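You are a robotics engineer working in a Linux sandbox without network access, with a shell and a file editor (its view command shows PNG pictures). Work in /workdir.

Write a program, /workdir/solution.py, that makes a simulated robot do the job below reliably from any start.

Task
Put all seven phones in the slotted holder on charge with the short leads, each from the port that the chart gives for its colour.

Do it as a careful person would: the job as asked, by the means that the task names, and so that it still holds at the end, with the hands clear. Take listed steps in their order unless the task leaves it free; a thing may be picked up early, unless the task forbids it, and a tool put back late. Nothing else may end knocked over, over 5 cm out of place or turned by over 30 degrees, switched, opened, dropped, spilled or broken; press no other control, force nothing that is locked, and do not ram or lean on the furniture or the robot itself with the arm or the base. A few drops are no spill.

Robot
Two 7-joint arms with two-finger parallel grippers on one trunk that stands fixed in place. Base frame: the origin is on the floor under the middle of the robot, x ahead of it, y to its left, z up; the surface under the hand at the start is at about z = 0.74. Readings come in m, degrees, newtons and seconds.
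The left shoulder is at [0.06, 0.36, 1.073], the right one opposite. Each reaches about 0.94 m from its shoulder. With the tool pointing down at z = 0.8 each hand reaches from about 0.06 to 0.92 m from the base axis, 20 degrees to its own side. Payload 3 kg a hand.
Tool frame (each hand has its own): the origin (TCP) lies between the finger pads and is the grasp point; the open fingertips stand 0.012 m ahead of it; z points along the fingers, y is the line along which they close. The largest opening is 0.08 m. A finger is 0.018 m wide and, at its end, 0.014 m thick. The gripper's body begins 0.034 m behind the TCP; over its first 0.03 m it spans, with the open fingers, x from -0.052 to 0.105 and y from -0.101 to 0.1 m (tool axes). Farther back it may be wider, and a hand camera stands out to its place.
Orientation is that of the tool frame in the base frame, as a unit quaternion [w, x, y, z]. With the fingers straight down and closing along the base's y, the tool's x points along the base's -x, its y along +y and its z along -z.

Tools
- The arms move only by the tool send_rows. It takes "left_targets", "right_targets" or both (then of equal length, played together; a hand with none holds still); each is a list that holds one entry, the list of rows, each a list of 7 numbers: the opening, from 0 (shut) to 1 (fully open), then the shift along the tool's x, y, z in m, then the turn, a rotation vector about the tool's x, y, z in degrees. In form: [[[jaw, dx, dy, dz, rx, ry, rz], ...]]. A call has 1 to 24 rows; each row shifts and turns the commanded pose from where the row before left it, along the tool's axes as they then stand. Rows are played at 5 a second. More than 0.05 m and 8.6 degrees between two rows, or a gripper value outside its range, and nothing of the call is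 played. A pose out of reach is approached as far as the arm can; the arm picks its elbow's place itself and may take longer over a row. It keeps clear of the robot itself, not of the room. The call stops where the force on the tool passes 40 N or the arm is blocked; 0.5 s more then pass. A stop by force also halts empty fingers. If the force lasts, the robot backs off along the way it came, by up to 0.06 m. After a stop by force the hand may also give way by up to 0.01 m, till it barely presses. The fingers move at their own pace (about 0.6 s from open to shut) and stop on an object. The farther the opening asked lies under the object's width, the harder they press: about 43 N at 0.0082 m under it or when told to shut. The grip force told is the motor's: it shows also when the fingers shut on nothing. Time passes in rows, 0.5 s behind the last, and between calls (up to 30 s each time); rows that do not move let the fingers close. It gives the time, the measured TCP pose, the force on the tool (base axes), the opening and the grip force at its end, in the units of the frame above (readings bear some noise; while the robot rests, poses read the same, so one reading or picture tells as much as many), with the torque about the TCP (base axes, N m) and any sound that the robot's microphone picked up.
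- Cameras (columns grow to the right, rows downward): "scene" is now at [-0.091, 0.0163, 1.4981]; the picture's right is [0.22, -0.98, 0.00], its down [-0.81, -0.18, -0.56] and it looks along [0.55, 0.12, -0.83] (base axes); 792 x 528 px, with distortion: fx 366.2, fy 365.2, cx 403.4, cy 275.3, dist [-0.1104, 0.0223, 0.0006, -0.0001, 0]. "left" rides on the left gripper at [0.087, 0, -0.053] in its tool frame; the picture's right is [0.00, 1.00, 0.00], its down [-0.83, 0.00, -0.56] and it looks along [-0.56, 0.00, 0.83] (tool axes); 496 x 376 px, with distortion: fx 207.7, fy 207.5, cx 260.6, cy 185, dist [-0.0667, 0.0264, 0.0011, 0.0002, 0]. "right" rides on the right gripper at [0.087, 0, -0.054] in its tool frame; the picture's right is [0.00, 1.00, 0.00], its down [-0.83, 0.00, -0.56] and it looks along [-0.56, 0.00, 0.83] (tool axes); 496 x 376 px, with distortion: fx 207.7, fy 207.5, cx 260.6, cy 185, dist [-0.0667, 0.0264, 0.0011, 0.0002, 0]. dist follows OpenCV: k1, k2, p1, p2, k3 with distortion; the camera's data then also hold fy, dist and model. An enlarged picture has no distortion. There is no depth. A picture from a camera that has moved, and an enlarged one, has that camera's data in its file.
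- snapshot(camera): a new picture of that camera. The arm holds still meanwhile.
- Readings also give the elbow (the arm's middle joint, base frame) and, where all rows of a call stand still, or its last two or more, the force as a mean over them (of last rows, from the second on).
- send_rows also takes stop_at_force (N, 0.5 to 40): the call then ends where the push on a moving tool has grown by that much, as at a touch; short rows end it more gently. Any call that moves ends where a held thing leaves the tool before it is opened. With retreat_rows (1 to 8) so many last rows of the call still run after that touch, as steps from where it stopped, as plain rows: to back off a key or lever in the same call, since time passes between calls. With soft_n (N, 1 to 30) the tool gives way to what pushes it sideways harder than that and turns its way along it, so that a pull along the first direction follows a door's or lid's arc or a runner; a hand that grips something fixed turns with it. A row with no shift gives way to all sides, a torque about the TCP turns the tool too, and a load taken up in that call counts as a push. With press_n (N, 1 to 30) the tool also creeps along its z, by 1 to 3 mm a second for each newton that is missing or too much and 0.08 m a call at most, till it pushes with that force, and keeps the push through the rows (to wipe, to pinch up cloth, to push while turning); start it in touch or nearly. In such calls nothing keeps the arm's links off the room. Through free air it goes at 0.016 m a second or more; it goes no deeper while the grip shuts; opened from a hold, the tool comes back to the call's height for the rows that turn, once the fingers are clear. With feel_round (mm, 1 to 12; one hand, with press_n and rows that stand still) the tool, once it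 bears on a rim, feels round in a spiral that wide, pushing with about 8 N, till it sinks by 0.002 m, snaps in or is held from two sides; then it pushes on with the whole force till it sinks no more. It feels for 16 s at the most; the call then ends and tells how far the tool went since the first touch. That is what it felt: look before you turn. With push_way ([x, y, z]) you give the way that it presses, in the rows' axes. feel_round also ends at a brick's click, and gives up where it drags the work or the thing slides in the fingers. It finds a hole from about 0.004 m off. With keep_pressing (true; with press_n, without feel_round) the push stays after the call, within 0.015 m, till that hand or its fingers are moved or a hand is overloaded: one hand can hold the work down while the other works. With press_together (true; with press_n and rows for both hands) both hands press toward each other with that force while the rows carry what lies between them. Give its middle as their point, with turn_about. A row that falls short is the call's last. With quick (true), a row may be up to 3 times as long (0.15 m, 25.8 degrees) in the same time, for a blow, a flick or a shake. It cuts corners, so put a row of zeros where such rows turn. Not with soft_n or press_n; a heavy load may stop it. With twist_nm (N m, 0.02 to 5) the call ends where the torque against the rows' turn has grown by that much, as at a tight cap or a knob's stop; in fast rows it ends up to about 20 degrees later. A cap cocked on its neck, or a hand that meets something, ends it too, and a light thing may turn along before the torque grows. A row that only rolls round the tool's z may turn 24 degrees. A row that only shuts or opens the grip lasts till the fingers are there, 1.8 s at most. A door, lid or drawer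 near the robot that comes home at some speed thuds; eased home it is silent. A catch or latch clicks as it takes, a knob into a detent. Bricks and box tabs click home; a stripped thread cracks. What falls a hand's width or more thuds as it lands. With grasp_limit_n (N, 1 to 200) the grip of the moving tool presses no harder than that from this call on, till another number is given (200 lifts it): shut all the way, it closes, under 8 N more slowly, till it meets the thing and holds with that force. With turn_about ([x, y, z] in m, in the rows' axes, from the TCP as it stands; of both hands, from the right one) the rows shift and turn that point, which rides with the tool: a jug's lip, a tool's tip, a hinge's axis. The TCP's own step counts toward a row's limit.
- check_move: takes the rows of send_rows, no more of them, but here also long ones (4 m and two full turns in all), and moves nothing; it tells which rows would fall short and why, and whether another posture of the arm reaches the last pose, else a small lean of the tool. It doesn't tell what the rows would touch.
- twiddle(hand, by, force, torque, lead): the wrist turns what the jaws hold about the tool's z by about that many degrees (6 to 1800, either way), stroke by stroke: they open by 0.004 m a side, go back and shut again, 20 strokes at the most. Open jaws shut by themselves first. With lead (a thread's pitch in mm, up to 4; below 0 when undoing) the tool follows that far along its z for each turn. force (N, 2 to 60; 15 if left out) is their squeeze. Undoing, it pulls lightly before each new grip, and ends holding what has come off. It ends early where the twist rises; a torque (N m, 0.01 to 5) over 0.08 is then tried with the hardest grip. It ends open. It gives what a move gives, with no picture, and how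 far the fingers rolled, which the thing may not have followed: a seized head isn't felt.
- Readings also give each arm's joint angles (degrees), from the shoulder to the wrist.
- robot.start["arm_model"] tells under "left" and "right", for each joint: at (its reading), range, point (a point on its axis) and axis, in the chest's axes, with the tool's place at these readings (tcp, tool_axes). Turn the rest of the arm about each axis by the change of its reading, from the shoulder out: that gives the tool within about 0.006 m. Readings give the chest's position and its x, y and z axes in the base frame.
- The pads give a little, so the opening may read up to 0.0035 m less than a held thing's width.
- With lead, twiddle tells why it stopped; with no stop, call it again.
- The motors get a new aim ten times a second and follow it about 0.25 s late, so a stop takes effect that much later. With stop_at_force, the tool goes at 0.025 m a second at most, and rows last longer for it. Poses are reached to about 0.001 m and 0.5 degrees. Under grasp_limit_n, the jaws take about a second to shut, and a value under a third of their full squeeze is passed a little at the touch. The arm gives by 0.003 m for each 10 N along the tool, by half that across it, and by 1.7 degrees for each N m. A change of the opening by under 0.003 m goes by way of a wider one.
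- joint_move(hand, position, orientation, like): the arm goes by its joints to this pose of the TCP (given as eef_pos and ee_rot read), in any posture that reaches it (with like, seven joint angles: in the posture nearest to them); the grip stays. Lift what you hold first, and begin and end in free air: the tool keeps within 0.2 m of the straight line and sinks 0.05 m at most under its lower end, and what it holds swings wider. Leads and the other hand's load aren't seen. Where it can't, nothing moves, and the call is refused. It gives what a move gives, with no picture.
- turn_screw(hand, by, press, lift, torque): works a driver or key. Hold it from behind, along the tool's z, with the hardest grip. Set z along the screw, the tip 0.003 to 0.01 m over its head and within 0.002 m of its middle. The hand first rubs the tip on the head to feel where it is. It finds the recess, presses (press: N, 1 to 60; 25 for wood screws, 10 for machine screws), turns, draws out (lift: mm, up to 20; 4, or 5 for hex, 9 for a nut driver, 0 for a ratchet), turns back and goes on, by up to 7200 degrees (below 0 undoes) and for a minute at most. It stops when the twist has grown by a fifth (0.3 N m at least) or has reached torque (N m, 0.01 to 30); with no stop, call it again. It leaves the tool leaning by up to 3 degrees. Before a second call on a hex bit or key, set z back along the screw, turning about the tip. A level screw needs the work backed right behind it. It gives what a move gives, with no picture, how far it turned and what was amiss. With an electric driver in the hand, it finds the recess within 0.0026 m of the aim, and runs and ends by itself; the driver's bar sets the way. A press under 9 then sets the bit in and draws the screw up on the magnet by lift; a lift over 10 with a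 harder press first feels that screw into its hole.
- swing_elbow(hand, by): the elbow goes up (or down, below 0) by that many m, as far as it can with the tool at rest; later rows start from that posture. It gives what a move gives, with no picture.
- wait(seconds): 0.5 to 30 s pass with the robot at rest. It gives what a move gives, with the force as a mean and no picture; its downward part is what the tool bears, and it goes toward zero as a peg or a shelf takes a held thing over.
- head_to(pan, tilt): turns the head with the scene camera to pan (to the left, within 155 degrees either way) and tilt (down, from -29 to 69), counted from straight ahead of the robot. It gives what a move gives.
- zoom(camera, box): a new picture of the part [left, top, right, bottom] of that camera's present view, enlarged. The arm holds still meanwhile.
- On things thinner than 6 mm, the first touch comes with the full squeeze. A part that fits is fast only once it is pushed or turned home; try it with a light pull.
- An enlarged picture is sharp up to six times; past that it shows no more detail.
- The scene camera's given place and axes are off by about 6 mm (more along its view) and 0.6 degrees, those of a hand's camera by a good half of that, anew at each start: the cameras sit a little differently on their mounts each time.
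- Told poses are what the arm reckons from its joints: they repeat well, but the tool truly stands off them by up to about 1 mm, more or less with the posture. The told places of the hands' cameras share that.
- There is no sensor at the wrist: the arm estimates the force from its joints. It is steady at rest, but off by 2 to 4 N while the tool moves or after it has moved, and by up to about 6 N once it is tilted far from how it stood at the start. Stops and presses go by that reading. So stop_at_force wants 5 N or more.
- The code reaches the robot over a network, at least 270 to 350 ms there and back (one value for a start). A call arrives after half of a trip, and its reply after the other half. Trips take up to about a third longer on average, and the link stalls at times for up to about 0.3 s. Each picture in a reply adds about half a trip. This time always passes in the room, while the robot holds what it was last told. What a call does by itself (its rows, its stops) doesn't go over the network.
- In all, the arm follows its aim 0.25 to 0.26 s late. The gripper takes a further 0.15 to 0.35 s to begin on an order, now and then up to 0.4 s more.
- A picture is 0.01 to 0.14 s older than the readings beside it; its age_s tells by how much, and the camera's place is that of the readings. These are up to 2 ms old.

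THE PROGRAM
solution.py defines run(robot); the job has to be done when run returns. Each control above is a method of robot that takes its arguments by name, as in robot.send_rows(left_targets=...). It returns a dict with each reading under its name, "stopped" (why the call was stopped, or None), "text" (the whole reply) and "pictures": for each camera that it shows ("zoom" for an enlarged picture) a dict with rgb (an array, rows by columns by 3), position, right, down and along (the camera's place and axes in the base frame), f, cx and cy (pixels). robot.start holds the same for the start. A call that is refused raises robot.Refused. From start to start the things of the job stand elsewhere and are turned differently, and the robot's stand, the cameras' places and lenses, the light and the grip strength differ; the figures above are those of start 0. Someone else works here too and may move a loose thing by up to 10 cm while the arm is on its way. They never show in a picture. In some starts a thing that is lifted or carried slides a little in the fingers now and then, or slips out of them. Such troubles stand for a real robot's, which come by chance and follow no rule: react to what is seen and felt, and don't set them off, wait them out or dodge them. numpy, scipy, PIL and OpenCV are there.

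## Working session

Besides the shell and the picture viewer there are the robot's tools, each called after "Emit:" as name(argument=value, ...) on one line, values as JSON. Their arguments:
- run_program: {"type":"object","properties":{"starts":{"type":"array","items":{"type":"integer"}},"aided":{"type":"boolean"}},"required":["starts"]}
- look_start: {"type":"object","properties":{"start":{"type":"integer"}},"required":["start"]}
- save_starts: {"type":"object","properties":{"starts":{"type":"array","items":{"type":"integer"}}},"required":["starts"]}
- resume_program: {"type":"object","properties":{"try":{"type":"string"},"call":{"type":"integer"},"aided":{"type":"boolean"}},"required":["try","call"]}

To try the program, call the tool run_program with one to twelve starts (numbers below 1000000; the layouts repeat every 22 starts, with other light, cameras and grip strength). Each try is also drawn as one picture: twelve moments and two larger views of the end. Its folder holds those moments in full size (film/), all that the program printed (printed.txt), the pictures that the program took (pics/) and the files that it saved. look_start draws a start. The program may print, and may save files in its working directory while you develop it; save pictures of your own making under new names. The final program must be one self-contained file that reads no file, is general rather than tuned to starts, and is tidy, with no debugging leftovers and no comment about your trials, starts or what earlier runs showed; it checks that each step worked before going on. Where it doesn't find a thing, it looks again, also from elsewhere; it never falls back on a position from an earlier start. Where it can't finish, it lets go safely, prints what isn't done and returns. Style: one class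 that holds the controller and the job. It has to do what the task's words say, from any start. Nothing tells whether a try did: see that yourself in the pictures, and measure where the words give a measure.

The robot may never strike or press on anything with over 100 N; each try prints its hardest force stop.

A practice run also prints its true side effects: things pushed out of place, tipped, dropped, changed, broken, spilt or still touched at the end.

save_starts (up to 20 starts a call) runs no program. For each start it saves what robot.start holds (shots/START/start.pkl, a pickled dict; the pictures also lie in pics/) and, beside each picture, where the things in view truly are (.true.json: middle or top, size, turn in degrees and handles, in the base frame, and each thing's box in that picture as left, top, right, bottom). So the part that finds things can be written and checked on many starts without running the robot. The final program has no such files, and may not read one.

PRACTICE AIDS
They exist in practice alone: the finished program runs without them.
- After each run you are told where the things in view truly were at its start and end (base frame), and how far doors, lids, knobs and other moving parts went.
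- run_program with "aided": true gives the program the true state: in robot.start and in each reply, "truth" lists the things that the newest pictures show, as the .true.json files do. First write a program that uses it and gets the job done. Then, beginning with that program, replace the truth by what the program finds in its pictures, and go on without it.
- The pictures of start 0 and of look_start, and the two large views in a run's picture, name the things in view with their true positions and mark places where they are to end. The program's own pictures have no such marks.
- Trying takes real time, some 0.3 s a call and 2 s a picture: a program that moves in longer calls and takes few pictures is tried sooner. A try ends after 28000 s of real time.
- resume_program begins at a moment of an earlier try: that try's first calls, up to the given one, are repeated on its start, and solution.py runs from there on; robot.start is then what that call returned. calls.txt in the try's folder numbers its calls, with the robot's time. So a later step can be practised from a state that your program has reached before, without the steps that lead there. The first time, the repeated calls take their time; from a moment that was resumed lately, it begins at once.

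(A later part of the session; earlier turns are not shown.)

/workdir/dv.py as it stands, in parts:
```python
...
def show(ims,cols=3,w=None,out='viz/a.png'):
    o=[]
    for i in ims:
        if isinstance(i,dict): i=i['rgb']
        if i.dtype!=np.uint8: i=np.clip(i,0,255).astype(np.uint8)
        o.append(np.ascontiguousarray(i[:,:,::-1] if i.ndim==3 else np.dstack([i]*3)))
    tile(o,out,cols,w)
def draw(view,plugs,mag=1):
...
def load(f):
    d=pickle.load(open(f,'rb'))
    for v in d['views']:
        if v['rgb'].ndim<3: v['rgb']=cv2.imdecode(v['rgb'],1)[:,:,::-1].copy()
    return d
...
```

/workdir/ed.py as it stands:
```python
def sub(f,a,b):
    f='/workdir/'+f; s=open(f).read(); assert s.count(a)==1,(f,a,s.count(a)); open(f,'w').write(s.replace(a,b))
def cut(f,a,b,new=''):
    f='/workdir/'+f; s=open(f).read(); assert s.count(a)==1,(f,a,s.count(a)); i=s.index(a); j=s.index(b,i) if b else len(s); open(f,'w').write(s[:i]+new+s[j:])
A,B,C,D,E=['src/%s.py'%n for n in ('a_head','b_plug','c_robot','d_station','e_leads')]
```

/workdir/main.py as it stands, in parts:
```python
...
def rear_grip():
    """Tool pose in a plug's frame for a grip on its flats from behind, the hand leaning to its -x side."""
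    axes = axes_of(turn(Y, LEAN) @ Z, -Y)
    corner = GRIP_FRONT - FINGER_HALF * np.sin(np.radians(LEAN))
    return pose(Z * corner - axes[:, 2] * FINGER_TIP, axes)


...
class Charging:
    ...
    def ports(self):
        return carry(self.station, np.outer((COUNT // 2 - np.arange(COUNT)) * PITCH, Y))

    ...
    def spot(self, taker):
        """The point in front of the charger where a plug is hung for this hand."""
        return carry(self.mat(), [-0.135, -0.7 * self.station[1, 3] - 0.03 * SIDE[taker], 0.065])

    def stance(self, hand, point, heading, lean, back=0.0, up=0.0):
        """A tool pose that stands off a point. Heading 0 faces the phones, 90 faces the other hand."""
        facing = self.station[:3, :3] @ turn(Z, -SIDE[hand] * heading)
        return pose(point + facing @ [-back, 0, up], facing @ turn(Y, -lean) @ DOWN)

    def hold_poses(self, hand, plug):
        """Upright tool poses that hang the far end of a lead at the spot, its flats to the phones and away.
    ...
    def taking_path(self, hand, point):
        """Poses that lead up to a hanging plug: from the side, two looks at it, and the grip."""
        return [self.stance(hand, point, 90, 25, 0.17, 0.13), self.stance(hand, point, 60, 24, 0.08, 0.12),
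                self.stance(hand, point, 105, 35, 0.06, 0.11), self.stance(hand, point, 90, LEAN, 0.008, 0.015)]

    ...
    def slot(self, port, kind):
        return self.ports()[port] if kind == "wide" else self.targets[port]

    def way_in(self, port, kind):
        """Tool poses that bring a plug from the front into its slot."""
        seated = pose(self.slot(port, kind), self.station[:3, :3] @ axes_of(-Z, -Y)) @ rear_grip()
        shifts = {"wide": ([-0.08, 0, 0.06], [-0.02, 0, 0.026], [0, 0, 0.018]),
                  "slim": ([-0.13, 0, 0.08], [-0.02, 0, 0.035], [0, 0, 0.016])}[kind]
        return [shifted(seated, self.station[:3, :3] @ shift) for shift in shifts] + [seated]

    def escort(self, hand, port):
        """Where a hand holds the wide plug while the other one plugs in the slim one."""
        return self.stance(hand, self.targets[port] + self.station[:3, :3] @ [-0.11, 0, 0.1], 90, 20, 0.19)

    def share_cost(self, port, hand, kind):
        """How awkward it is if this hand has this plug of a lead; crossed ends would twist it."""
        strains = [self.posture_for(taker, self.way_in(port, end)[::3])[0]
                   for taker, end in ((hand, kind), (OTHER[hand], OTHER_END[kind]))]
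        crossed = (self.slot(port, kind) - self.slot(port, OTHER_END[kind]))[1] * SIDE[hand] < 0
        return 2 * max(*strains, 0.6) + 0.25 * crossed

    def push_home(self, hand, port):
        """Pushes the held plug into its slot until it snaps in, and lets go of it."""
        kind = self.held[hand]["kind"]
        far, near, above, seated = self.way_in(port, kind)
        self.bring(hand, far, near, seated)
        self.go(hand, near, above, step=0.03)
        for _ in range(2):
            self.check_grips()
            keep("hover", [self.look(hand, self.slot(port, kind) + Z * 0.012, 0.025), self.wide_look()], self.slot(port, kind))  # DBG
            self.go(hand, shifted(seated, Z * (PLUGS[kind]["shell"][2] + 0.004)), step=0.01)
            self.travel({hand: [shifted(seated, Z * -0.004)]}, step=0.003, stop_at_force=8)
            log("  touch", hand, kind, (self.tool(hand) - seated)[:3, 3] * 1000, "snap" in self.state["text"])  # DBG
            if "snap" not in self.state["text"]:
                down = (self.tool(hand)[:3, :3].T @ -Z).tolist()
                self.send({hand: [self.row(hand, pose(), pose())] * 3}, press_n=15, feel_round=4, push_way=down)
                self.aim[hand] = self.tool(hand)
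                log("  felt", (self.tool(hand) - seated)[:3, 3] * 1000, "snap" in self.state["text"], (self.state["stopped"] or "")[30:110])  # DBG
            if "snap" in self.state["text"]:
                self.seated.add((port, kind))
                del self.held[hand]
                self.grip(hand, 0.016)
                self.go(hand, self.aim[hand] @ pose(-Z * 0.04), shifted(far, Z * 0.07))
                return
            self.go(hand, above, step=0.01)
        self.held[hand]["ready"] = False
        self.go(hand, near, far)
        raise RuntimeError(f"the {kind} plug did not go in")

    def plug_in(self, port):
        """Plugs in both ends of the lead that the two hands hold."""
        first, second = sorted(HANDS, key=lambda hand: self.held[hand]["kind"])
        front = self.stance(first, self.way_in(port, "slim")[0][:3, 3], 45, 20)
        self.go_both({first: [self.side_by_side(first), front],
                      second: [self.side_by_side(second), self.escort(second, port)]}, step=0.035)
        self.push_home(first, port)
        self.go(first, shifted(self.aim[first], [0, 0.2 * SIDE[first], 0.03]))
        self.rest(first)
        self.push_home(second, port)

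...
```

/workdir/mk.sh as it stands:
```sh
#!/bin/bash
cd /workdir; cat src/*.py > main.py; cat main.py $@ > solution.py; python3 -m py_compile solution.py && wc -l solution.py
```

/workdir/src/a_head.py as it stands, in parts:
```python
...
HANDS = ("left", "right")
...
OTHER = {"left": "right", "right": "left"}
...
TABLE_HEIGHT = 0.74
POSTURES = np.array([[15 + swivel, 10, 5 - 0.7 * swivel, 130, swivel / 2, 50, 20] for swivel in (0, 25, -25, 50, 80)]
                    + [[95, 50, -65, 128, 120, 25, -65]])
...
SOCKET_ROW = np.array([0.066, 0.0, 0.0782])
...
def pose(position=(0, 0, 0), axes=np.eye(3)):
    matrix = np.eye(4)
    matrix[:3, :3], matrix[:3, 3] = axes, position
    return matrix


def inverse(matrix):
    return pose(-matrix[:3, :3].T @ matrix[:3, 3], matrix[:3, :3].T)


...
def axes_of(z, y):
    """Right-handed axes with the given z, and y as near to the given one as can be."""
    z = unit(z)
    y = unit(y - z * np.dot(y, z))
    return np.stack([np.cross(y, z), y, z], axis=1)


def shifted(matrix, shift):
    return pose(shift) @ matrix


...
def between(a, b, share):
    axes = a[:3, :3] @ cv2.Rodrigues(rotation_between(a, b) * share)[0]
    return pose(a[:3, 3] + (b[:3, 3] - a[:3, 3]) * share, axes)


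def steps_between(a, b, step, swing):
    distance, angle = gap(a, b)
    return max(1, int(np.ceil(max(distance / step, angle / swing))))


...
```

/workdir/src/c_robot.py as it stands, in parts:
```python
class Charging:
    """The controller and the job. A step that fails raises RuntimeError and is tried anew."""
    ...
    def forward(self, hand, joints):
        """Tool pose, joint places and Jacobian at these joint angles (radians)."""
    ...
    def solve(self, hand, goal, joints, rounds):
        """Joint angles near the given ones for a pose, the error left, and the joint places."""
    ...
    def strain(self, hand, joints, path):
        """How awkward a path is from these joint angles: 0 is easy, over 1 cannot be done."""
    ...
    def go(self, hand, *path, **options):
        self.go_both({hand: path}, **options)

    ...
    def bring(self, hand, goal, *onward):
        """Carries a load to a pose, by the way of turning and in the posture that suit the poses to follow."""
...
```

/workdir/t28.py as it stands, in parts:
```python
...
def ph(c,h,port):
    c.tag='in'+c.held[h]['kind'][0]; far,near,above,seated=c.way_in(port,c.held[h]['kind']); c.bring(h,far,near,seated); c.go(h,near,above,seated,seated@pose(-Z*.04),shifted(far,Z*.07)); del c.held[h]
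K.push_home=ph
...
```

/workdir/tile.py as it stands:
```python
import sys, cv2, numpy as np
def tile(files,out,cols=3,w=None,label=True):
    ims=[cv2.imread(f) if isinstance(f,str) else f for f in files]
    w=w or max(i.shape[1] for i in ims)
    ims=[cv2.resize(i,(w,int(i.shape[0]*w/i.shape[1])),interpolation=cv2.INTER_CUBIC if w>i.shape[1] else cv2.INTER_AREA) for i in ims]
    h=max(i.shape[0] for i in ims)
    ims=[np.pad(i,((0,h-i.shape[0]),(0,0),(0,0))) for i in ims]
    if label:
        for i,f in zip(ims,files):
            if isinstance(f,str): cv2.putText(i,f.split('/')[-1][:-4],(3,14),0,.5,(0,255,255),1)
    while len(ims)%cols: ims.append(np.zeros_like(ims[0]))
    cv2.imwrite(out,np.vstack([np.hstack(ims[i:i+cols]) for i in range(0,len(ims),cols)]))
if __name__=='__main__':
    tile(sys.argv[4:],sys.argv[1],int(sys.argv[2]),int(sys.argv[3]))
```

```bash
cd /workdir; cat > t29.py <<'E'
from dv import *
import sys,multiprocessing as mp
c=Charging(R)
SL=float(sys.argv[1]); HL=float(sys.argv[2]); EL=float(sys.argv[3])
def advance(h,j,path):
    here=c.forward(h,j)[0]
    for g in path:
        n=steps_between(here,g,.05,10)
        for k in range(n): j=c.solve(h,between(here,g,(k+1)/n),j,8)[0]
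        here=g
    return j
def job(xy):
    c.station=pose([*xy,0.802]); c.sockets=c.ports()+SOCKET_ROW; c.targets=c.sockets[[1,3,0,5,2,6,4]]
    pre={}
    for h in HANDS:
        tp=c.taking_path(h,c.spot(h)); S=[]
        for sw in (-30,0,30,60,90,120):
          for q2 in (0,35):
            j,e,_=c.solve(h,tp[3],np.radians([15+sw,q2,5-.7*sw,130,100,40,-135]),60)
            if e<.002 and all(abs(j-o).max()>.2 for o in S): S.append(j)
        sbs=c.stance(h,c.spot(h),90,SL,.13,.15); hold=c.hold_poses(h,inverse(rear_grip()))[0]; hold=c.stance(h,hold[:3,3],90,HL)
        for up in (0,1):
            mid=[sbs,hold,sbs] if up else [sbs]
            pre[h,up]=[(max(c.strain(h,j,tp[2::-1]),c.strain(h,j,mid)),advance(h,j,mid),np.degrees(j).round().astype(int)) for j in S]
    def best(h,kind,port,up):
        far,near,_,seat=c.way_in(port,kind); esc=[c.stance(h,c.escort(h,port)[:3,3],90,EL)] if kind=='wide' else []
        rs=[[far],[c.stance(h,far[:3,3],45,15),c.stance(h,far[:3,3],0,20),far]]
        return min((max(s,c.strain(h,j,esc+r+[seat])),i) for s,j,_ in pre[h,up] if s<1 for i,r in enumerate(rs))
    out=str(xy)+'\n'
    for port in range(7):
        o=[]
        for hs in HANDS:
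            for up in (0,1):
                a=best(hs,'slim',port,up); b=best(OTHER[hs],'wide',port,1-up); o.append('%s%d:%.2f%s/%.2f%s'%(hs[0],up,a[0],' u'[a[1]],b[0],' u'[b[1]]))
                o[-1]=(max(a[0],b[0]),o[-1])
        out+='  %d %.2f  '%(port+1,min(o)[0])+' '.join(x[1] for x in o)+'\n'
    return out
if __name__=='__main__':
    print(*mp.Pool(4).map(job,((0.568,0.115),(0.568,0.065),(0.568,-0.085),(0.618,-0.035))),sep='')
E
nproc; time python3 t29.py 40 20 40
```

```text
2
(0.568, 0.115)
  1 0.79  l0:0.79u/0.54u l1:0.79u/0.54u r0:0.60u/2.00  r1:0.60u/2.00 
  2 0.64  l0:0.64u/0.57u l1:0.64u/0.57u r0:0.60u/2.00  r1:0.60u/2.00 
  3 0.62  l0:0.86u/0.54u l1:0.86u/0.54u r0:0.58u/0.62u r1:0.57u/1.00u
  4 0.89  l0:0.89u/0.58u l1:0.90u/0.60u r0:0.63u/0.89u r1:0.63u/0.91u
  5 0.72  l0:0.72u/0.57u l1:0.72u/0.57u r0:0.60u/0.77u r1:0.60u/0.78u
  6 0.66  l0:0.82u/0.60u l1:0.82u/0.60u r0:0.63u/0.67u r1:0.63u/0.66u
  7 0.57  l0:0.55u/0.57u l1:0.55u/0.57u r0:0.63u/0.55u r1:0.63u/0.55u
(0.568, 0.065)
  1 0.70  l0:0.70u/0.53u l1:0.70u/0.53u r0:0.57u/2.00  r1:0.57u/2.00 
  2 0.57  l0:0.53u/0.57u l1:0.52u/0.57u r0:0.65u/0.98u r1:0.65u/0.97u
  3 0.77  l0:0.77u/0.49u l1:0.77u/0.51u r0:0.57u/0.85u r1:0.57u/0.87u
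  4 0.76  l0:0.76u/0.57u l1:0.77u/0.57u r0:0.82 /0.74u r1:0.82u/0.74u
  5 0.61  l0:0.61u/0.53u l1:0.61u/0.53u r0:0.58u/0.63u r1:0.57u/0.63u
  6 0.61  l0:0.61u/0.58u l1:0.61u/0.58u r0:0.80u/0.52u r1:0.89u/0.52u
  7 0.65  l0:0.90u/0.70u l1:0.91u/0.66u r0:0.66u/0.53u r1:0.65u/0.55u
(0.568, -0.085)
  1 0.65  l0:0.65u/0.51u l1:0.65u/0.53u r0:0.85u/0.64u r1:0.86u/0.63u
  2 0.57  l0:0.64u/0.58u l1:0.59u/0.58u r0:0.57u/0.55u r1:0.57u/0.55u
  3 0.65  l0:0.91u/0.69u l1:0.91u/0.67u r0:0.65u/0.57u r1:0.65u/0.57u
  4 0.74  l0:0.57u/0.80u l1:0.57u/0.80u r0:0.74u/0.55u r1:0.74u/0.55u
  5 0.57  l0:0.64u/0.92u l1:0.64u/0.93u r0:0.50u/0.57u r1:0.84u/0.57u
  6 0.81  l0:0.57u/2.00  l1:0.57u/2.00  r0:0.81u/0.51u r1:0.81u/0.51u
  7 0.66  l0:0.57u/2.00  l1:0.57u/2.00  r0:0.66u/0.55u r1:0.66u/0.55u
(0.618, -0.035)
  1 0.45  l0:0.43u/0.45u l1:0.38u/0.45u r0:0.46u/0.61u r1:0.46u/0.50u
  2 0.45  l0:0.43u/0.45u l1:0.46u/0.46u r0:0.45u/0.47u r1:0.45u/0.53u
  3 0.46  l0:0.41u/0.46u l1:0.38u/0.46u r0:0.46u/0.47u r1:0.46u/0.45u
  4 0.45  l0:0.43u/0.46u l1:0.47u/0.61u r0:0.45u/0.46u r1:0.45u/0.43u
  5 0.46  l0:0.43u/0.59u l1:0.47u/0.48u r0:0.46u/0.46u r1:0.45u/0.46u
  6 0.46  l0:0.44u/0.51u l1:0.48u/0.65u r0:0.45u/0.46u r1:0.45u/0.46u
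  7 0.46  l0:0.43u/0.55u l1:0.46u/0.47u r0:0.45u/0.48u r1:0.45u/0.46u

real	0m11.852s
user	0m23.233s
sys	0m0.068s
```

```bash
cd /workdir; python3 - <<'X'
from ed import *
cut(A,'POSTURES =','\nCOUNT','''POSTURES = np.array([[15 + swivel, 10, 5 - 0.7 * swivel, 130, swivel / 2, 50, 20] for swivel in (0, 25, -25, 50, 80)])
''')
cut(E,'    def way_in(','    def escort','''    def way_in(self, hand, port, kind):
        """Tool poses that bring a plug from the front into its slot; the hand leans over on the way."""
        seated = pose(self.slot(port, kind), self.station[:3, :3] @ axes_of(-Z, -Y)) @ rear_grip()
        shifts = {"wide": ([-0.06, 0, 0.06], [-0.02, 0, 0.026], [0, 0, 0.018]),
                  "slim": ([-0.09, 0, 0.07], [-0.02, 0, 0.035], [0, 0, 0.016])}[kind]
        far, near, above = (shifted(seated, self.station[:3, :3] @ shift) for shift in shifts)
        return [self.stance(hand, far[:3, 3], 0, 15, 0.04, 0.04), far, near, above, seated]

''')
sub(E,'self.way_in(port, end)[::3]','self.way_in(taker, port, end)')
sub(E,'''        far, near, above, seated = self.way_in(port, kind)
        self.bring(hand, far, near, seated)
        self.go(hand, near, above, step=0.03)''','''        front, far, near, above, seated = self.way_in(hand, port, kind)
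        self.bring(hand, front, far, seated)
        self.go(hand, far, near, above, step=0.03)''')
sub(E,'self.aim[hand] @ pose(-Z * 0.04), shifted(far, Z * 0.07))','self.aim[hand] @ pose(-Z * 0.04), shifted(far, Z * 0.02), shifted(front, Z * 0.04))')
sub(E,'self.go(hand, near, far)','self.go(hand, near, far, front)')
sub(E,'self.stance(first, self.way_in(port, "slim")[0][:3, 3], 45, 20)','self.stance(first, self.way_in(first, port, "slim")[0][:3, 3], 45, 15)')
s=open('t28.py').read()
s=s.replace("far,near,above,seated=c.way_in(port,c.held[h]['kind']); c.bring(h,far,near,seated); c.go(h,near,above,seated,seated@pose(-Z*.04),shifted(far,Z*.07))","front,far,near,above,seated=c.way_in(h,port,c.held[h]['kind']); c.bring(h,front,far,seated); c.go(h,far,near,above,seated,seated@pose(-Z*.04),shifted(far,Z*.02),shifted(front,Z*.04))")
open('t28.py','w').write(s)
X
./mk.sh dev.py; time python3 t28.py
```

```text
1280 solution.py
(0.568, 0.115)
   7 r slim 1.92/1.52 bright 0.43 S3 bleft 0.83 S4
   6 r slim 1.89/1.49 bright 0.57 S3 bleft 0.94 S4
   5 r slim 2.47/2.07 bright 0.62 1 bleft 0.79 1 inw:l2.00
   4 l slim 2.92/1.98 pick:l0.85 bleft 0.10 S2 bleft 0.97 S2 ins:l0.79 bright 0.56 S4
   3 l slim 2.70/1.82 pick:l0.80 bleft 0.64 1 over:l0.77 over:l0.71 bleft 0.85 1 ins:l0.90 bright 0.50 S4
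   2 l slim 3.00/2.16 pick:l0.75 over:l0.74 bleft 1.11 S3 ins:l0.92 bright 0.53 S4
   1 l slim 2.77/1.97 pick:l0.72 over:l0.71 bleft 1.01 S3 ins:l0.82
(0.568, 0.065)
   7 r slim 1.85/1.45 bright 0.47 S2 bleft 0.68 S4
   6 r slim 2.32/1.92 bright 0.86 1 ins:r0.90 bleft 0.80 S4
   5 r slim 2.07/1.67 bright 0.43 S3 bleft 0.91 S4
   4 l wide 2.07/1.67 bright 0.62 S3 bleft 1.03 S4 inw:l0.89
   3 l slim 2.66/1.69 pick:l0.89 bleft 0.10 S2 bleft 0.95 S2 ins:l0.80 bright 0.49 S3
   2 l slim 3.11/2.18 pick:l0.85 bleft 0.65 1 bleft 0.87 1 ins:l0.80 bright 0.52 S4
   1 l slim 2.83/1.93 pick:l0.82 bleft 0.61 1 bleft 0.99 S3 ins:l0.80 bright 0.50 S4
(0.568, -0.085)
   7 l wide 2.62/2.22 bright 0.66 1 bleft 0.54 S4
   6 l wide 2.14/1.74 bright 0.81 1 ins:r0.81 bleft 0.49 S4
   5 l wide 2.50/2.10 bright 0.86 1 bleft 0.55 S4
   4 l wide 2.06/1.66 bright 0.73 1 ins:r0.74 bleft 0.52 S3
   3 l wide 1.85/1.45 bright 0.52 S3 bleft 0.69 S4
   2 l wide 2.32/1.92 bleft 0.80 S4
   1 l wide 1.83/1.43 bright 0.58 S3 bleft 0.91 S4
(0.618, -0.035)
   7 l wide 1.85/1.45 bright 0.71 S3 bleft 0.55 S4
   6 l wide 2.23/1.83 bright 0.95 1 ins:r0.94 bleft 0.49 S4
   5 l wide 1.85/1.45 bright 0.49 S2 bleft 0.56 S4
   4 l wide 1.73/1.33 bright 0.82 S3 bleft 0.64 S3
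   3 l wide 1.85/1.45 bleft 0.78 S4
   2 l wide 1.80/1.40 bright 0.63 S3 bleft 0.86 S3
   1 l wide 2.02/1.62 bright 0.65 1 bleft 1.01 S4 inw:l0.73
(0.718, 0.065)
   7 l wide 1.85/1.45
   6 l wide 1.60/1.20
   5 l wide 1.85/1.45 bleft 0.66 1
   4 l wide 1.60/1.20
   3 l wide 2.07/1.67 bright 0.67 1 bleft 0.86 S4
   2 l wide 1.88/1.48 bleft 0.86 1 inw:l0.86
   1 l wide 2.02/1.62 bleft 0.94 1 inw:l0.94
real	0m26.464s
user	0m26.585s
sys	0m0.058s
```

Emit:
run_program(starts=[5,3,0], aided=true)

```text
start 5: the program ran to its end; ended at 84 s after 52 calls; force stops 1, the hardest at 40 N; side effects: ch lead0 a is still touched; picture: runs/015_start5/film.png
truly, at the start (base frame, m): short lead middle [0.438, -0.116, 0.742]; wide plug middle [0.436, 0.07, 0.744], turned 89.0 degrees; slim plug middle [0.44, -0.3, 0.743], turned 92.0 degrees; short lead middle [0.483, -0.014, 0.742]; wide plug middle [0.483, 0.172, 0.744], turned 88.0 degrees; slim plug middle [0.483, -0.198, 0.743], turned 93.0 degrees; short lead middle [0.508, -0.058, 0.742]; wide plug middle [0.508, 0.128, 0.744], turned 88.0 degrees; slim plug middle [0.508, -0.242, 0.743], turned 93.0 degrees; short lead middle [0.531, -0.002, 0.742]; wide plug middle [0.529, 0.184, 0.744], turned 89.0 degrees; slim plug middle [0.533, -0.186, 0.743], turned 92.0 degrees; short lead middle [0.562, -0.061, 0.742]; wide plug middle [0.556, 0.125, 0.744], turned 81.0 degrees; slim plug middle [0.568, -0.245, 0.743], turned 92.0 degrees; short lead middle [0.57, -0.005, 0.742]
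truly, at the end (base frame, m): short lead middle [0.532, 0.016, 0.977]; wide plug middle [0.475, 0.02, 1.127], turned -154.0 degrees; slim plug middle [0.537, 0.013, 0.794], turned -6.0 degrees; short lead middle [0.483, -0.014, 0.742]; wide plug middle [0.483, 0.172, 0.744], turned 88.0 degrees; slim plug middle [0.483, -0.197, 0.743], turned -122.0 degrees; short lead middle [0.508, -0.058, 0.742]; wide plug middle [0.508, 0.128, 0.744], turned 88.0 degrees; slim plug middle [0.508, -0.242, 0.743], turned 93.0 degrees; short lead middle [0.531, -0.002, 0.742]; wide plug middle [0.529, 0.184, 0.744], turned 89.0 degrees; slim plug middle [0.533, -0.186, 0.743], turned 92.0 degrees; short lead middle [0.562, -0.061, 0.742]; wide plug middle [0.556, 0.125, 0.744], turned 81.0 degrees; slim plug middle [0.568, -0.245, 0.743], turned 92.0 degrees; short lead middle [0.57, -0.005, 0.742]
real time 125

start 3: the program ran to its end; ended at 116 s after 74 calls; force stops 1, the hardest at 40 N; side effects: ch lead0 c is still touched; picture: runs/015_start3/film.png
truly, at the start (base frame, m): short lead middle [0.39, -0.052, 0.742]; wide plug middle [0.386, 0.134, 0.744], turned 90.0 degrees; slim plug middle [0.394, -0.236, 0.743], turned 92.0 degrees; short lead middle [0.421, -0.015, 0.742]; wide plug middle [0.421, 0.171, 0.744], turned 88.0 degrees; slim plug middle [0.421, -0.198, 0.743], turned 94.0 degrees; short lead middle [0.442, -0.083, 0.742]; wide plug middle [0.451, 0.103, 0.744], turned 93.0 degrees; slim plug middle [0.432, -0.266, 0.743], turned 87.0 degrees; short lead middle [0.466, -0.013, 0.742]; wide plug middle [0.46, 0.173, 0.744], turned 88.0 degrees; slim plug middle [0.472, -0.196, 0.743], turned 92.0 degrees; short lead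 middle [0.51, -0.073, 0.742]; wide plug middle [0.506, 0.113, 0.744], turned 90.0 degrees; slim plug middle [0.515, -0.257, 0.743], turned 92.0 degrees; short lead middle [0.563, -0.002, 0.742]
truly, at the end (base frame, m): short lead middle [0.48, -0.082, 0.964]; wide plug middle [0.481, -0.077, 0.78], turned 168.0 degrees; slim plug middle [0.482, -0.13, 1.089], turned -180.0 degrees; short lead middle [0.421, -0.014, 0.742]; wide plug middle [0.421, 0.172, 0.744], turned 89.0 degrees; slim plug middle [0.421, -0.198, 0.743], turned 142.0 degrees; short lead middle [0.442, -0.083, 0.742]; wide plug middle [0.451, 0.103, 0.744], turned 93.0 degrees; slim plug middle [0.432, -0.266, 0.743], turned 87.0 degrees; short lead middle [0.466, -0.013, 0.742]; wide plug middle [0.46, 0.173, 0.744], turned 88.0 degrees; slim plug middle [0.472, -0.196, 0.743], turned 92.0 degrees; short lead middle [0.51, -0.073, 0.742]; wide plug middle [0.506, 0.113, 0.744], turned 90.0 degrees; slim plug middle [0.515, -0.257, 0.743], turned 92.0 degrees; short lead middle [0.563, -0.002, 0.742]
real time 182

start 0: the program ran to its end; ended at 120 s after 77 calls; force stops 0; side effects: ch lead0 a is still touched; picture: runs/015_start0/film.png
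truly, at the start (base frame, m): short lead middle [0.355, 0.024, 0.742]; wide plug middle [0.347, 0.21, 0.744], turned 91.0 degrees; slim plug middle [0.363, -0.16, 0.743], turned 94.0 degrees; short lead middle [0.384, 0.09, 0.742]; wide plug middle [0.393, 0.276, 0.744], turned 86.0 degrees; slim plug middle [0.376, -0.093, 0.743], turned 88.0 degrees; short lead middle [0.402, 0.028, 0.742]; wide plug middle [0.407, 0.214, 0.744], turned 87.0 degrees; slim plug middle [0.396, -0.156, 0.743], turned 89.0 degrees; short lead middle [0.433, 0.086, 0.742]; wide plug middle [0.433, 0.272, 0.744], turned 88.0 degrees; slim plug middle [0.433, -0.098, 0.743], turned 93.0 degrees; short lead middle [0.458, 0.042, 0.742]; wide plug middle [0.458, 0.228, 0.744], turned 88.0 degrees; slim plug middle [0.458, -0.142, 0.743], turned 93.0 degrees; short lead middle [0.483, 0.086, 0.742]
truly, at the end (base frame, m): short lead middle [0.421, 0.089, 0.966]; slim plug middle [0.423, 0.085, 0.786], turned 166.0 degrees; short lead middle [0.385, 0.09, 0.742]; wide plug middle [0.393, 0.276, 0.744], turned 86.0 degrees; slim plug middle [0.376, -0.093, 0.743], turned 79.0 degrees; short lead middle [0.402, 0.028, 0.742]; wide plug middle [0.407, 0.214, 0.744], turned 87.0 degrees; slim plug middle [0.396, -0.156, 0.743], turned 89.0 degrees; short lead middle [0.433, 0.086, 0.742]; wide plug middle [0.433, 0.272, 0.744], turned 88.0 degrees; slim plug middle [0.433, -0.098, 0.743], turned 93.0 degrees; short lead middle [0.458, 0.042, 0.742]; wide plug middle [0.458, 0.228, 0.744], turned 88.0 degrees; short lead middle [0.483, 0.086, 0.742]; wide plug middle [0.483, 0.272, 0.744], turned 88.0 degrees; slim plug middle [0.483, -0.098, 0.743], turned 93.0 degrees
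real time 195
```

```bash
cd /workdir; for s in 5 3 0; do cut -c1-260 runs/015_start$s/log.txt; tail -5 runs/015_start$s/moves.txt | cut -c1-260; done; cat > hv.py <<'E'
import sys
from dv import *
ims=[]
for a in sys.argv[2:]:
    f,_,sel=a.partition(':')
    for f in sorted(glob.glob('runs/'+f+'.pkl')):
        d=load(f); r=d['rest']; P=[(0,r[1],r[0])] if len(r)>1 and isinstance(r[1],str) and 'n' not in sel else []
        for i,v in enumerate(d['views']):
            if sel.strip('n') and str(i) not in sel: continue
            im=draw(v,P); cv2.putText(im,f[5:-4].replace('start',''),(4,14),0,.5,(255,255,0),1,cv2.LINE_AA); ims.append(im)
c=int(sys.argv[1]); show(ims,c,1560//c if c>1 else None)
E
python3 hv.py 4 '015_start5/k*hang' '015_start5/k*close' '015_start5/k*end' '015_start3/k*hang' 
```

```text
   46 #28 [ 0.6679 -0.0341  0.802 ] yaw -0.07
   46 #28 PORT 7
   46 #31 choose 1.39 {'lw': 1.45, 'ls': 1.77, 'rw': 1.77, 'rs': 1.45}
   46 #31 pick left wide [-232 115 4.0] head 89 pitch -2 roll 1
   62 #36   fit 0.92 top 0.98 [-231 114 4.3] head 91 pitch 2 roll 0 crowd 0.00
   67 #39   gripped 0.0151 [-0.0309 -0.1023 -0.0154] None
   77 #45   hang right slim 0.71 [  2.434   -9.297  -12.2485] twist -5
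   82 #48   close 0.22 [ 1.3527  2.0482 -1.1397] tilt [-1.0522  0.0346] twist 4
   82 #49   truth [0.2481 0.3052 1.9728] {'name': 'slim plug', 'centre': [0.537, 0.013, 0.794], 'size': [0.007, 0.012, 0.034], 'yaw': -6.0, 'tilt': 1, 'foot_top_z': [0.777, 0.811]}
   82 #49 TROUBLE the hanging slim plug could not be measured
40 68.6 send_ l n4 p[0.437, 0.07, 0.873] q[16, 9, 20, 142, -6, 30, -48] F[-0.9, 1.2, -0.5] w0.0151  
41 71.9 send_ l n12 p[0.476, 0.02, 1.136] q[17, -4, 22, 114, 2, 70, 38] F[-1.5, 0.2, 0.2] w0.0151  
42 75.1 joint r n0 p[0.533, -0.15, 0.936] q[12, 5, 8, 137, 40, 36, -102] F[1.0, -2.2, 2.3] w0.0039  
43 77.3 send_ r n4 p[0.493, -0.049, 0.925] q[6, 7, 32, 143, 32, 10, -54] F[0.2, -2.6, -1.1] w0.0359  
47 81.5 send_ r n6 p[0.55, -0.047, 0.903] q[-29, 33, 57, 125, 15, 32, -96] F[0.4, 0.3, 1.6] w0.0359  
   48 #28 [ 0.6179 -0.0352  0.8018] yaw -0.06
   48 #28 PORT 7
   48 #31 choose 1.38 {'lw': 1.45, 'ls': 1.99, 'rw': 1.99, 'rs': 1.45}
   48 #31 pick left wide [-233 178 3.4] head 90 pitch -2 roll 1
   63 #36   fit 0.96 top 0.98 [-232 178 4.3] head 91 pitch 2 roll -0 crowd 0.00
   68 #39   gripped 0.0151 [0.3088 0.3697 0.0605] None
   78 #45   hang right slim 0.65 [ -1.7633   4.6019 -14.7007] twist -1
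   82 #48   close 0.62 [-0.6772 -1.0448  1.932 ] tilt [1.2658 0.2976] twist 2
   82 #49   truth [-0.509   0.8652 -0.4708] {'name': 'slim plug', 'centre': [0.48, 0.024, 0.792], 'size': [0.007, 0.012, 0.034], 'yaw': 178.0, 'tilt': 2, 'foot_top_z': [0.776, 0.809]}
   88 #52   taken 0.0058
   99 #61   hang left wide 0.30 [-13.3016 -21.2822 -20.5131] twist -8
  103 #64   hang left wide 0.35 [ -2.3004 -36.643  -25.3397] twist -26
  107 #67   hang left wide 0.35 [ -2.3141 -36.6405 -25.2818] twist -27
  111 #70   hang left wide 0.35 [ -2.2985 -36.6326 -25.2853] twist -27
  115 #71 TROUBLE the hanging wide plug was not found
59 98.6 send_ l n4 p[0.442, 0.029, 0.925] q[15, 3, 30, 148, 38, 8, -52] F[-0.5, 2.0, 0.4] w0.0362  
62 102.6 wait  
65 106.6 wait  
68 110.6 wait  
71 114.6 wait  
   47 #28 [0.5682 0.0653 0.8026] yaw -0.07
   47 #28 PORT 7
   47 #31 choose 1.44 {'lw': 1.45, 'ls': 1.55, 'rw': 1.55, 'rs': 1.45}
   47 #31 pick right slim [-205 -235 3.1] head -86 pitch -1 roll 0
   62 #36   fit 0.96 top 0.97 [-205 -236 3.0] head -87 pitch 1 roll 1 crowd 0.00
   67 #39   gripped 0.0106 [-0.1169  0.2478 -0.0502] None
   77 #45   hang left wide 0.14 [-10.5839   8.0229  28.0046] twist 25
   81 #48   hang left wide 0.45 [ -1.7708   6.5572 -15.9835] twist -1
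   84 #51   close 0.84 [ 1.0896 -1.0919  2.1312] tilt [0.8781 0.0696] twist -2
   84 #52   truth [ 0.5247 -1.2192 -2.0979] {'name': 'wide plug', 'centre': [0.433, -0.006, 0.79], 'size': [0.008, 0.016, 0.038], 'yaw': 178.0, 'tilt': 1, 'foot_top_z': [0.771, 0.809]}
   90 #55   taken 0.007
  102 #64   hang right slim 0.23 [-10.2337  37.5641 -21.9833] twist 22
  106 #67   hang right slim 0.21 [-11.7621  35.7655 -20.173 ] twist 30
  110 #70   hang right slim 0.21 [-11.7928  35.741  -20.1596] twist 30
  114 #73   hang right slim 0.21 [-11.7891  35.7578 -20.1604] twist 30
  118 #74 TROUBLE the hanging slim plug was not found
62 101.6 send_ r n4 p[0.393, -0.02, 0.925] q[42, -2, 9, 153, 39, 6, -47] F[0.0, 0.0, -0.9] w0.0357  
65 105.8 wait  
68 109.8 wait  
71 113.9 wait  
74 117.9 wait  
```

View /workdir/viz/a.png

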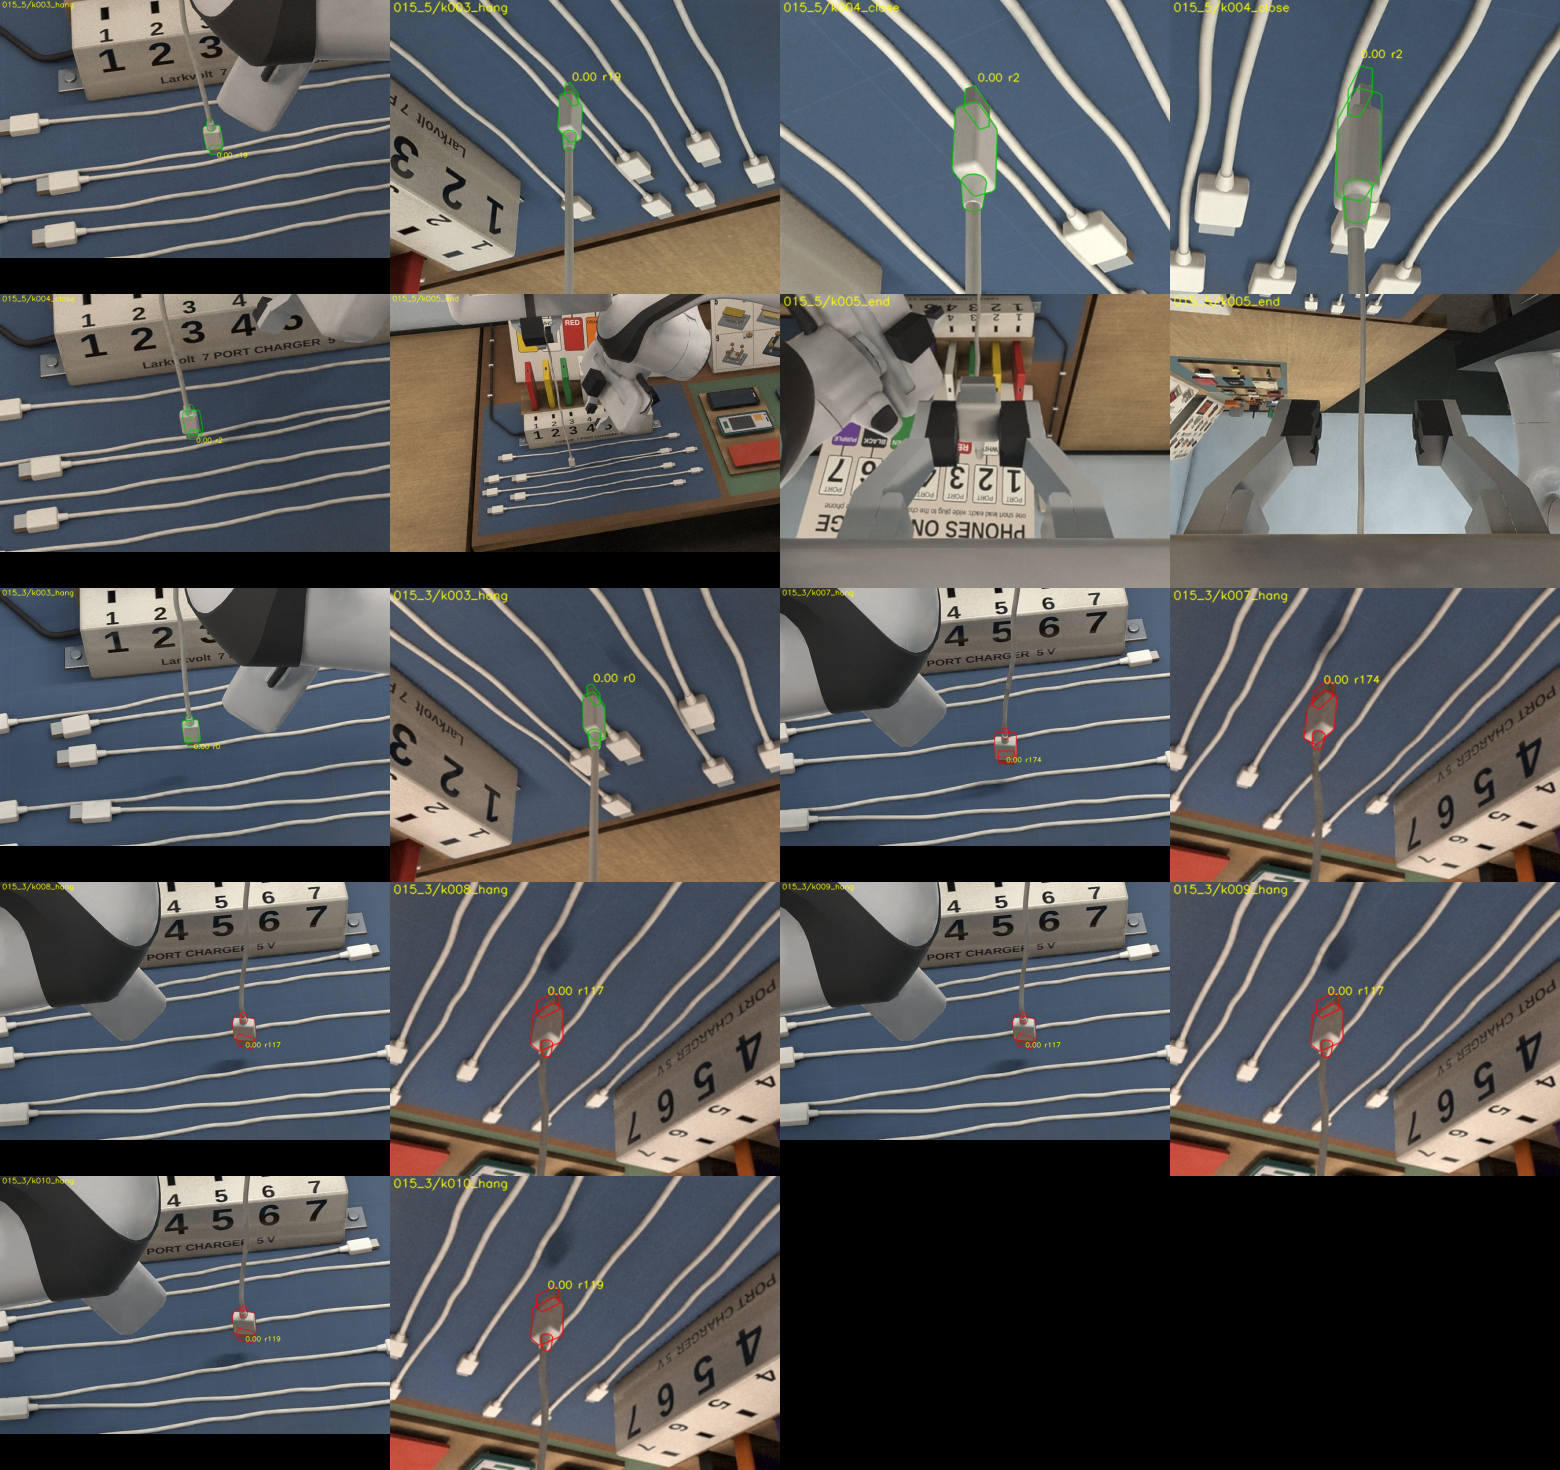

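```bash
cd /workdir; grep -h -i "force\|block" runs/015_start5/moves.txt runs/015_start3/moves.txt | cut -c1-250; grep -n -B2 -A2 "40 N\|40\.[0-9] N" runs/015_start5/calls.txt | cut -c1-250 | head; sed -n 1,26p runs/015_start5/moves.txt | cut -c1-170
```

```text
14 20.5 send_ l n12 p[0.655, -0.015, 0.817] q[37, 42, -6, 104, -35, 17, 66] F[-1.3, -1.1, 0.0] w0.0044 stopped in row 7 (left hand): the force on the tool changed by as much as was asked; the commanded pose now li 
25 41.8 send_ r n12 p[0.654, -0.053, 0.817] q[35, 38, -10, 112, -34, 10, 61] F[-0.6, -2.7, -0.2] w0.0039 stopped in row 8 (right hand): the force on the tool passed its limit at 40 N (the readings are from after the 
14 22.0 send_ l n12 p[0.604, -0.017, 0.817] q[39, 36, -6, 112, -44, 15, 76] F[0.1, 1.7, 0.6] w0.0039 stopped in row 9 (left hand): the force on the tool changed by as much as was asked; the commanded pose now li 
25 43.2 send_ r n12 p[0.604, -0.055, 0.816] q[36, 33, -10, 120, -49, 8, 76] F[-2.9, -0.2, 0.5] w0.0037 stopped in row 8 (right hand): the force on the tool passed its limit at 40 N (the readings are from after the 
1 1.8 joint l n0 p[0.45, 0.45, 1.08] q[-1, -27, -11, 144, -6, 63, -8] F[0.6, -0.2, 0.9] w0.0801  
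2 4.0 joint r n0 p[0.45, -0.449, 1.079] q[-1, -27, -11, 144, -6, 62, -8] F[0.0, -1.9, 2.5] w0.0801  
5 7.7 joint l n0 p[0.63, -0.017, 0.97] q[26, 26, 9, 99, -12, 49, 42] F[-0.6, 0.5, -0.1] w0.0801  
6 8.7 send_ l n1 p[0.63, -0.017, 0.971] q[26, 26, 9, 99, -11, 49, 41] F[-0.4, 0.0, 0.1] w0.0801  
9 11.8 send_ l n6 p[0.66, 0.016, 0.977] q[16, 31, 17, 90, -8, 60, -6] F[-1.1, -0.6, 0.4] w0.0801  
11 14.9 send_ l n9 p[0.64, -0.042, 0.972] q[33, 32, 4, 88, -10, 58, 66] F[-0.6, 1.0, -0.1] w0.0801  
13 18.3 send_ l n7 p[0.655, -0.016, 0.829] q[36, 40, -5, 104, -35, 18, 65] F[-2.4, -1.5, 0.0] w0.0044  
14 20.5 send_ l n12 p[0.655, -0.015, 0.817] q[37, 42, -6, 104, -35, 17, 66] F[-1.3, -1.1, 0.0] w0.0044 stopped in row 7 (left hand): the force on the tool changed by as m
15 22.4 send_ l n5 p[0.576, -0.015, 0.971] q[38, 15, -2, 120, -32, 28, 63] F[-1.3, -2.1, -0.5] w0.0044  
16 25.1 joint l n0 p[0.45, 0.45, 1.08] q[-1, -27, -11, 144, -6, 62, -8] F[-0.4, -0.2, 0.5] w0.0044  
17 28.3 joint r n0 p[0.64, -0.035, 0.964] q[25, 23, 6, 105, -9, 46, 35] F[-1.0, -0.8, 0.7] w0.0801  
18 30.1 send_ r n1 p[0.641, -0.034, 0.964] q[25, 24, 6, 104, -9, 46, 35] F[-0.8, -1.0, -1.1] w0.0801  
20 32.5 send_ r n6 p[0.67, -0.066, 0.971] q[14, 29, 13, 94, -5, 58, -11] F[0.6, -1.7, -0.9] w0.0801  
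22 35.6 send_ r n9 p[0.649, -0.008, 0.965] q[31, 29, 1, 95, -8, 54, 61] F[-0.6, 0.1, 0.5] w0.0801  
24 39.5 send_ r n7 p[0.655, -0.053, 0.835] q[34, 35, -8, 113, -34, 12, 60] F[-0.3, -3.1, -1.8] w0.0039  
25 41.8 send_ r n12 p[0.654, -0.053, 0.817] q[35, 38, -10, 112, -34, 10, 61] F[-0.6, -2.7, -0.2] w0.0039 stopped in row 8 (right hand): the force on the tool passed its l
26 43.6 send_ r n5 p[0.575, -0.054, 0.976] q[36, 9, -5, 129, -31, 24, 58] F[0.1, -1.6, -1.6] w0.0039  
27 46.2 joint r n0 p[0.45, -0.45, 1.08] q[-1, -27, -11, 144, -6, 62, -8] F[0.6, 0.0, 0.0] w0.0039  
32 57.5 joint l n0 p[0.434, 0.046, 0.83] q[33, 22, 11, 127, -27, 50, -26] F[-1.6, 0.8, -1.5] w0.0044  
33 59.9 send_ l n1 p[0.434, 0.046, 0.829] q[33, 22, 11, 127, -27, 50, -26] F[-1.9, 0.0, -0.6] w0.0502  
35 62.0 send_ l n3 p[0.437, 0.069, 0.788] q[20, 23, 15, 140, -18, 19, -39] F[-1.4, 0.4, 0.5] w0.0502  
37 64.2 send_ l n4 p[0.437, 0.07, 0.763] q[22, 27, 12, 139, -20, 16, -37] F[-0.4, 0.0, 0.5] w0.0234  
38 65.6 send_ l n3 p[0.437, 0.07, 0.753] q[23, 28, 11, 138, -21, 15, -37] F[-0.5, 1.0, 1.5] w0.0234  
39 67.0 send_ l n1 p[0.437, 0.069, 0.753] q[23, 28, 11, 138, -21, 15, -37] F[-0.9, 1.0, 1.2] w0.0151  
40 68.6 send_ l n4 p[0.437, 0.07, 0.873] q[16, 9, 20, 142, -6, 30, -48] F[-0.9, 1.2, -0.5] w0.0151  
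41 71.9 send_ l n12 p[0.476, 0.02, 1.136] q[17, -4, 22, 114, 2, 70, 38] F[-1.5, 0.2, 0.2] w0.0151  
```

```bash
cd /workdir; cat > t30.py <<'E'
from dv import *
def greyness(rgb):
    rgb = cv2.GaussianBlur(rgb.astype(np.float32), (0, 0), 0.7)
    least = rgb.min(axis=2)
    low, high = np.percentile(least, [98.5, 99.7])
    rgb = rgb / np.maximum(np.median(rgb[(least >= low) & (least <= high)], axis=0), 1)
    return rgb[...,0]/(rgb[...,2]+.02), rgb
ims=[]
for f in ['015_start5/k004_close','015_start3/k004_close','015_start0/k005_close','015_start3/k008_hang','015_start0/k009_hang']:
    d=load('runs/'+f+'.pkl')
    for v in d['views'][:2]:
        g,n=greyness(v['rgb']); ims+=[v['rgb'],np.clip(g,0,1.2)*212]
        print(f,np.median(n.reshape(-1,3),axis=0),np.median(g))
show(ims,4,390)
E
python3 t30.py
```

```text
015_start5/k004_close [0.3131 0.3915 0.5197] 0.581124
015_start5/k004_close [0.2966 0.3718 0.4857] 0.58207154
015_start3/k004_close [0.3092 0.3915 0.5132] 0.57179034
015_start3/k004_close [0.2828 0.3621 0.4753] 0.569185
015_start0/k005_close [0.3019 0.3834 0.501 ] 0.57861435
015_start0/k005_close [0.3061 0.3843 0.4956] 0.59295607
015_start3/k008_hang [0.3032 0.3782 0.4951] 0.62881756
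015_start3/k008_hang [0.3152 0.3772 0.4778] 0.6334143
015_start0/k009_hang [0.3209 0.4053 0.5264] 0.8372277
015_start0/k009_hang [0.3166 0.3964 0.5035] 0.6292364
```

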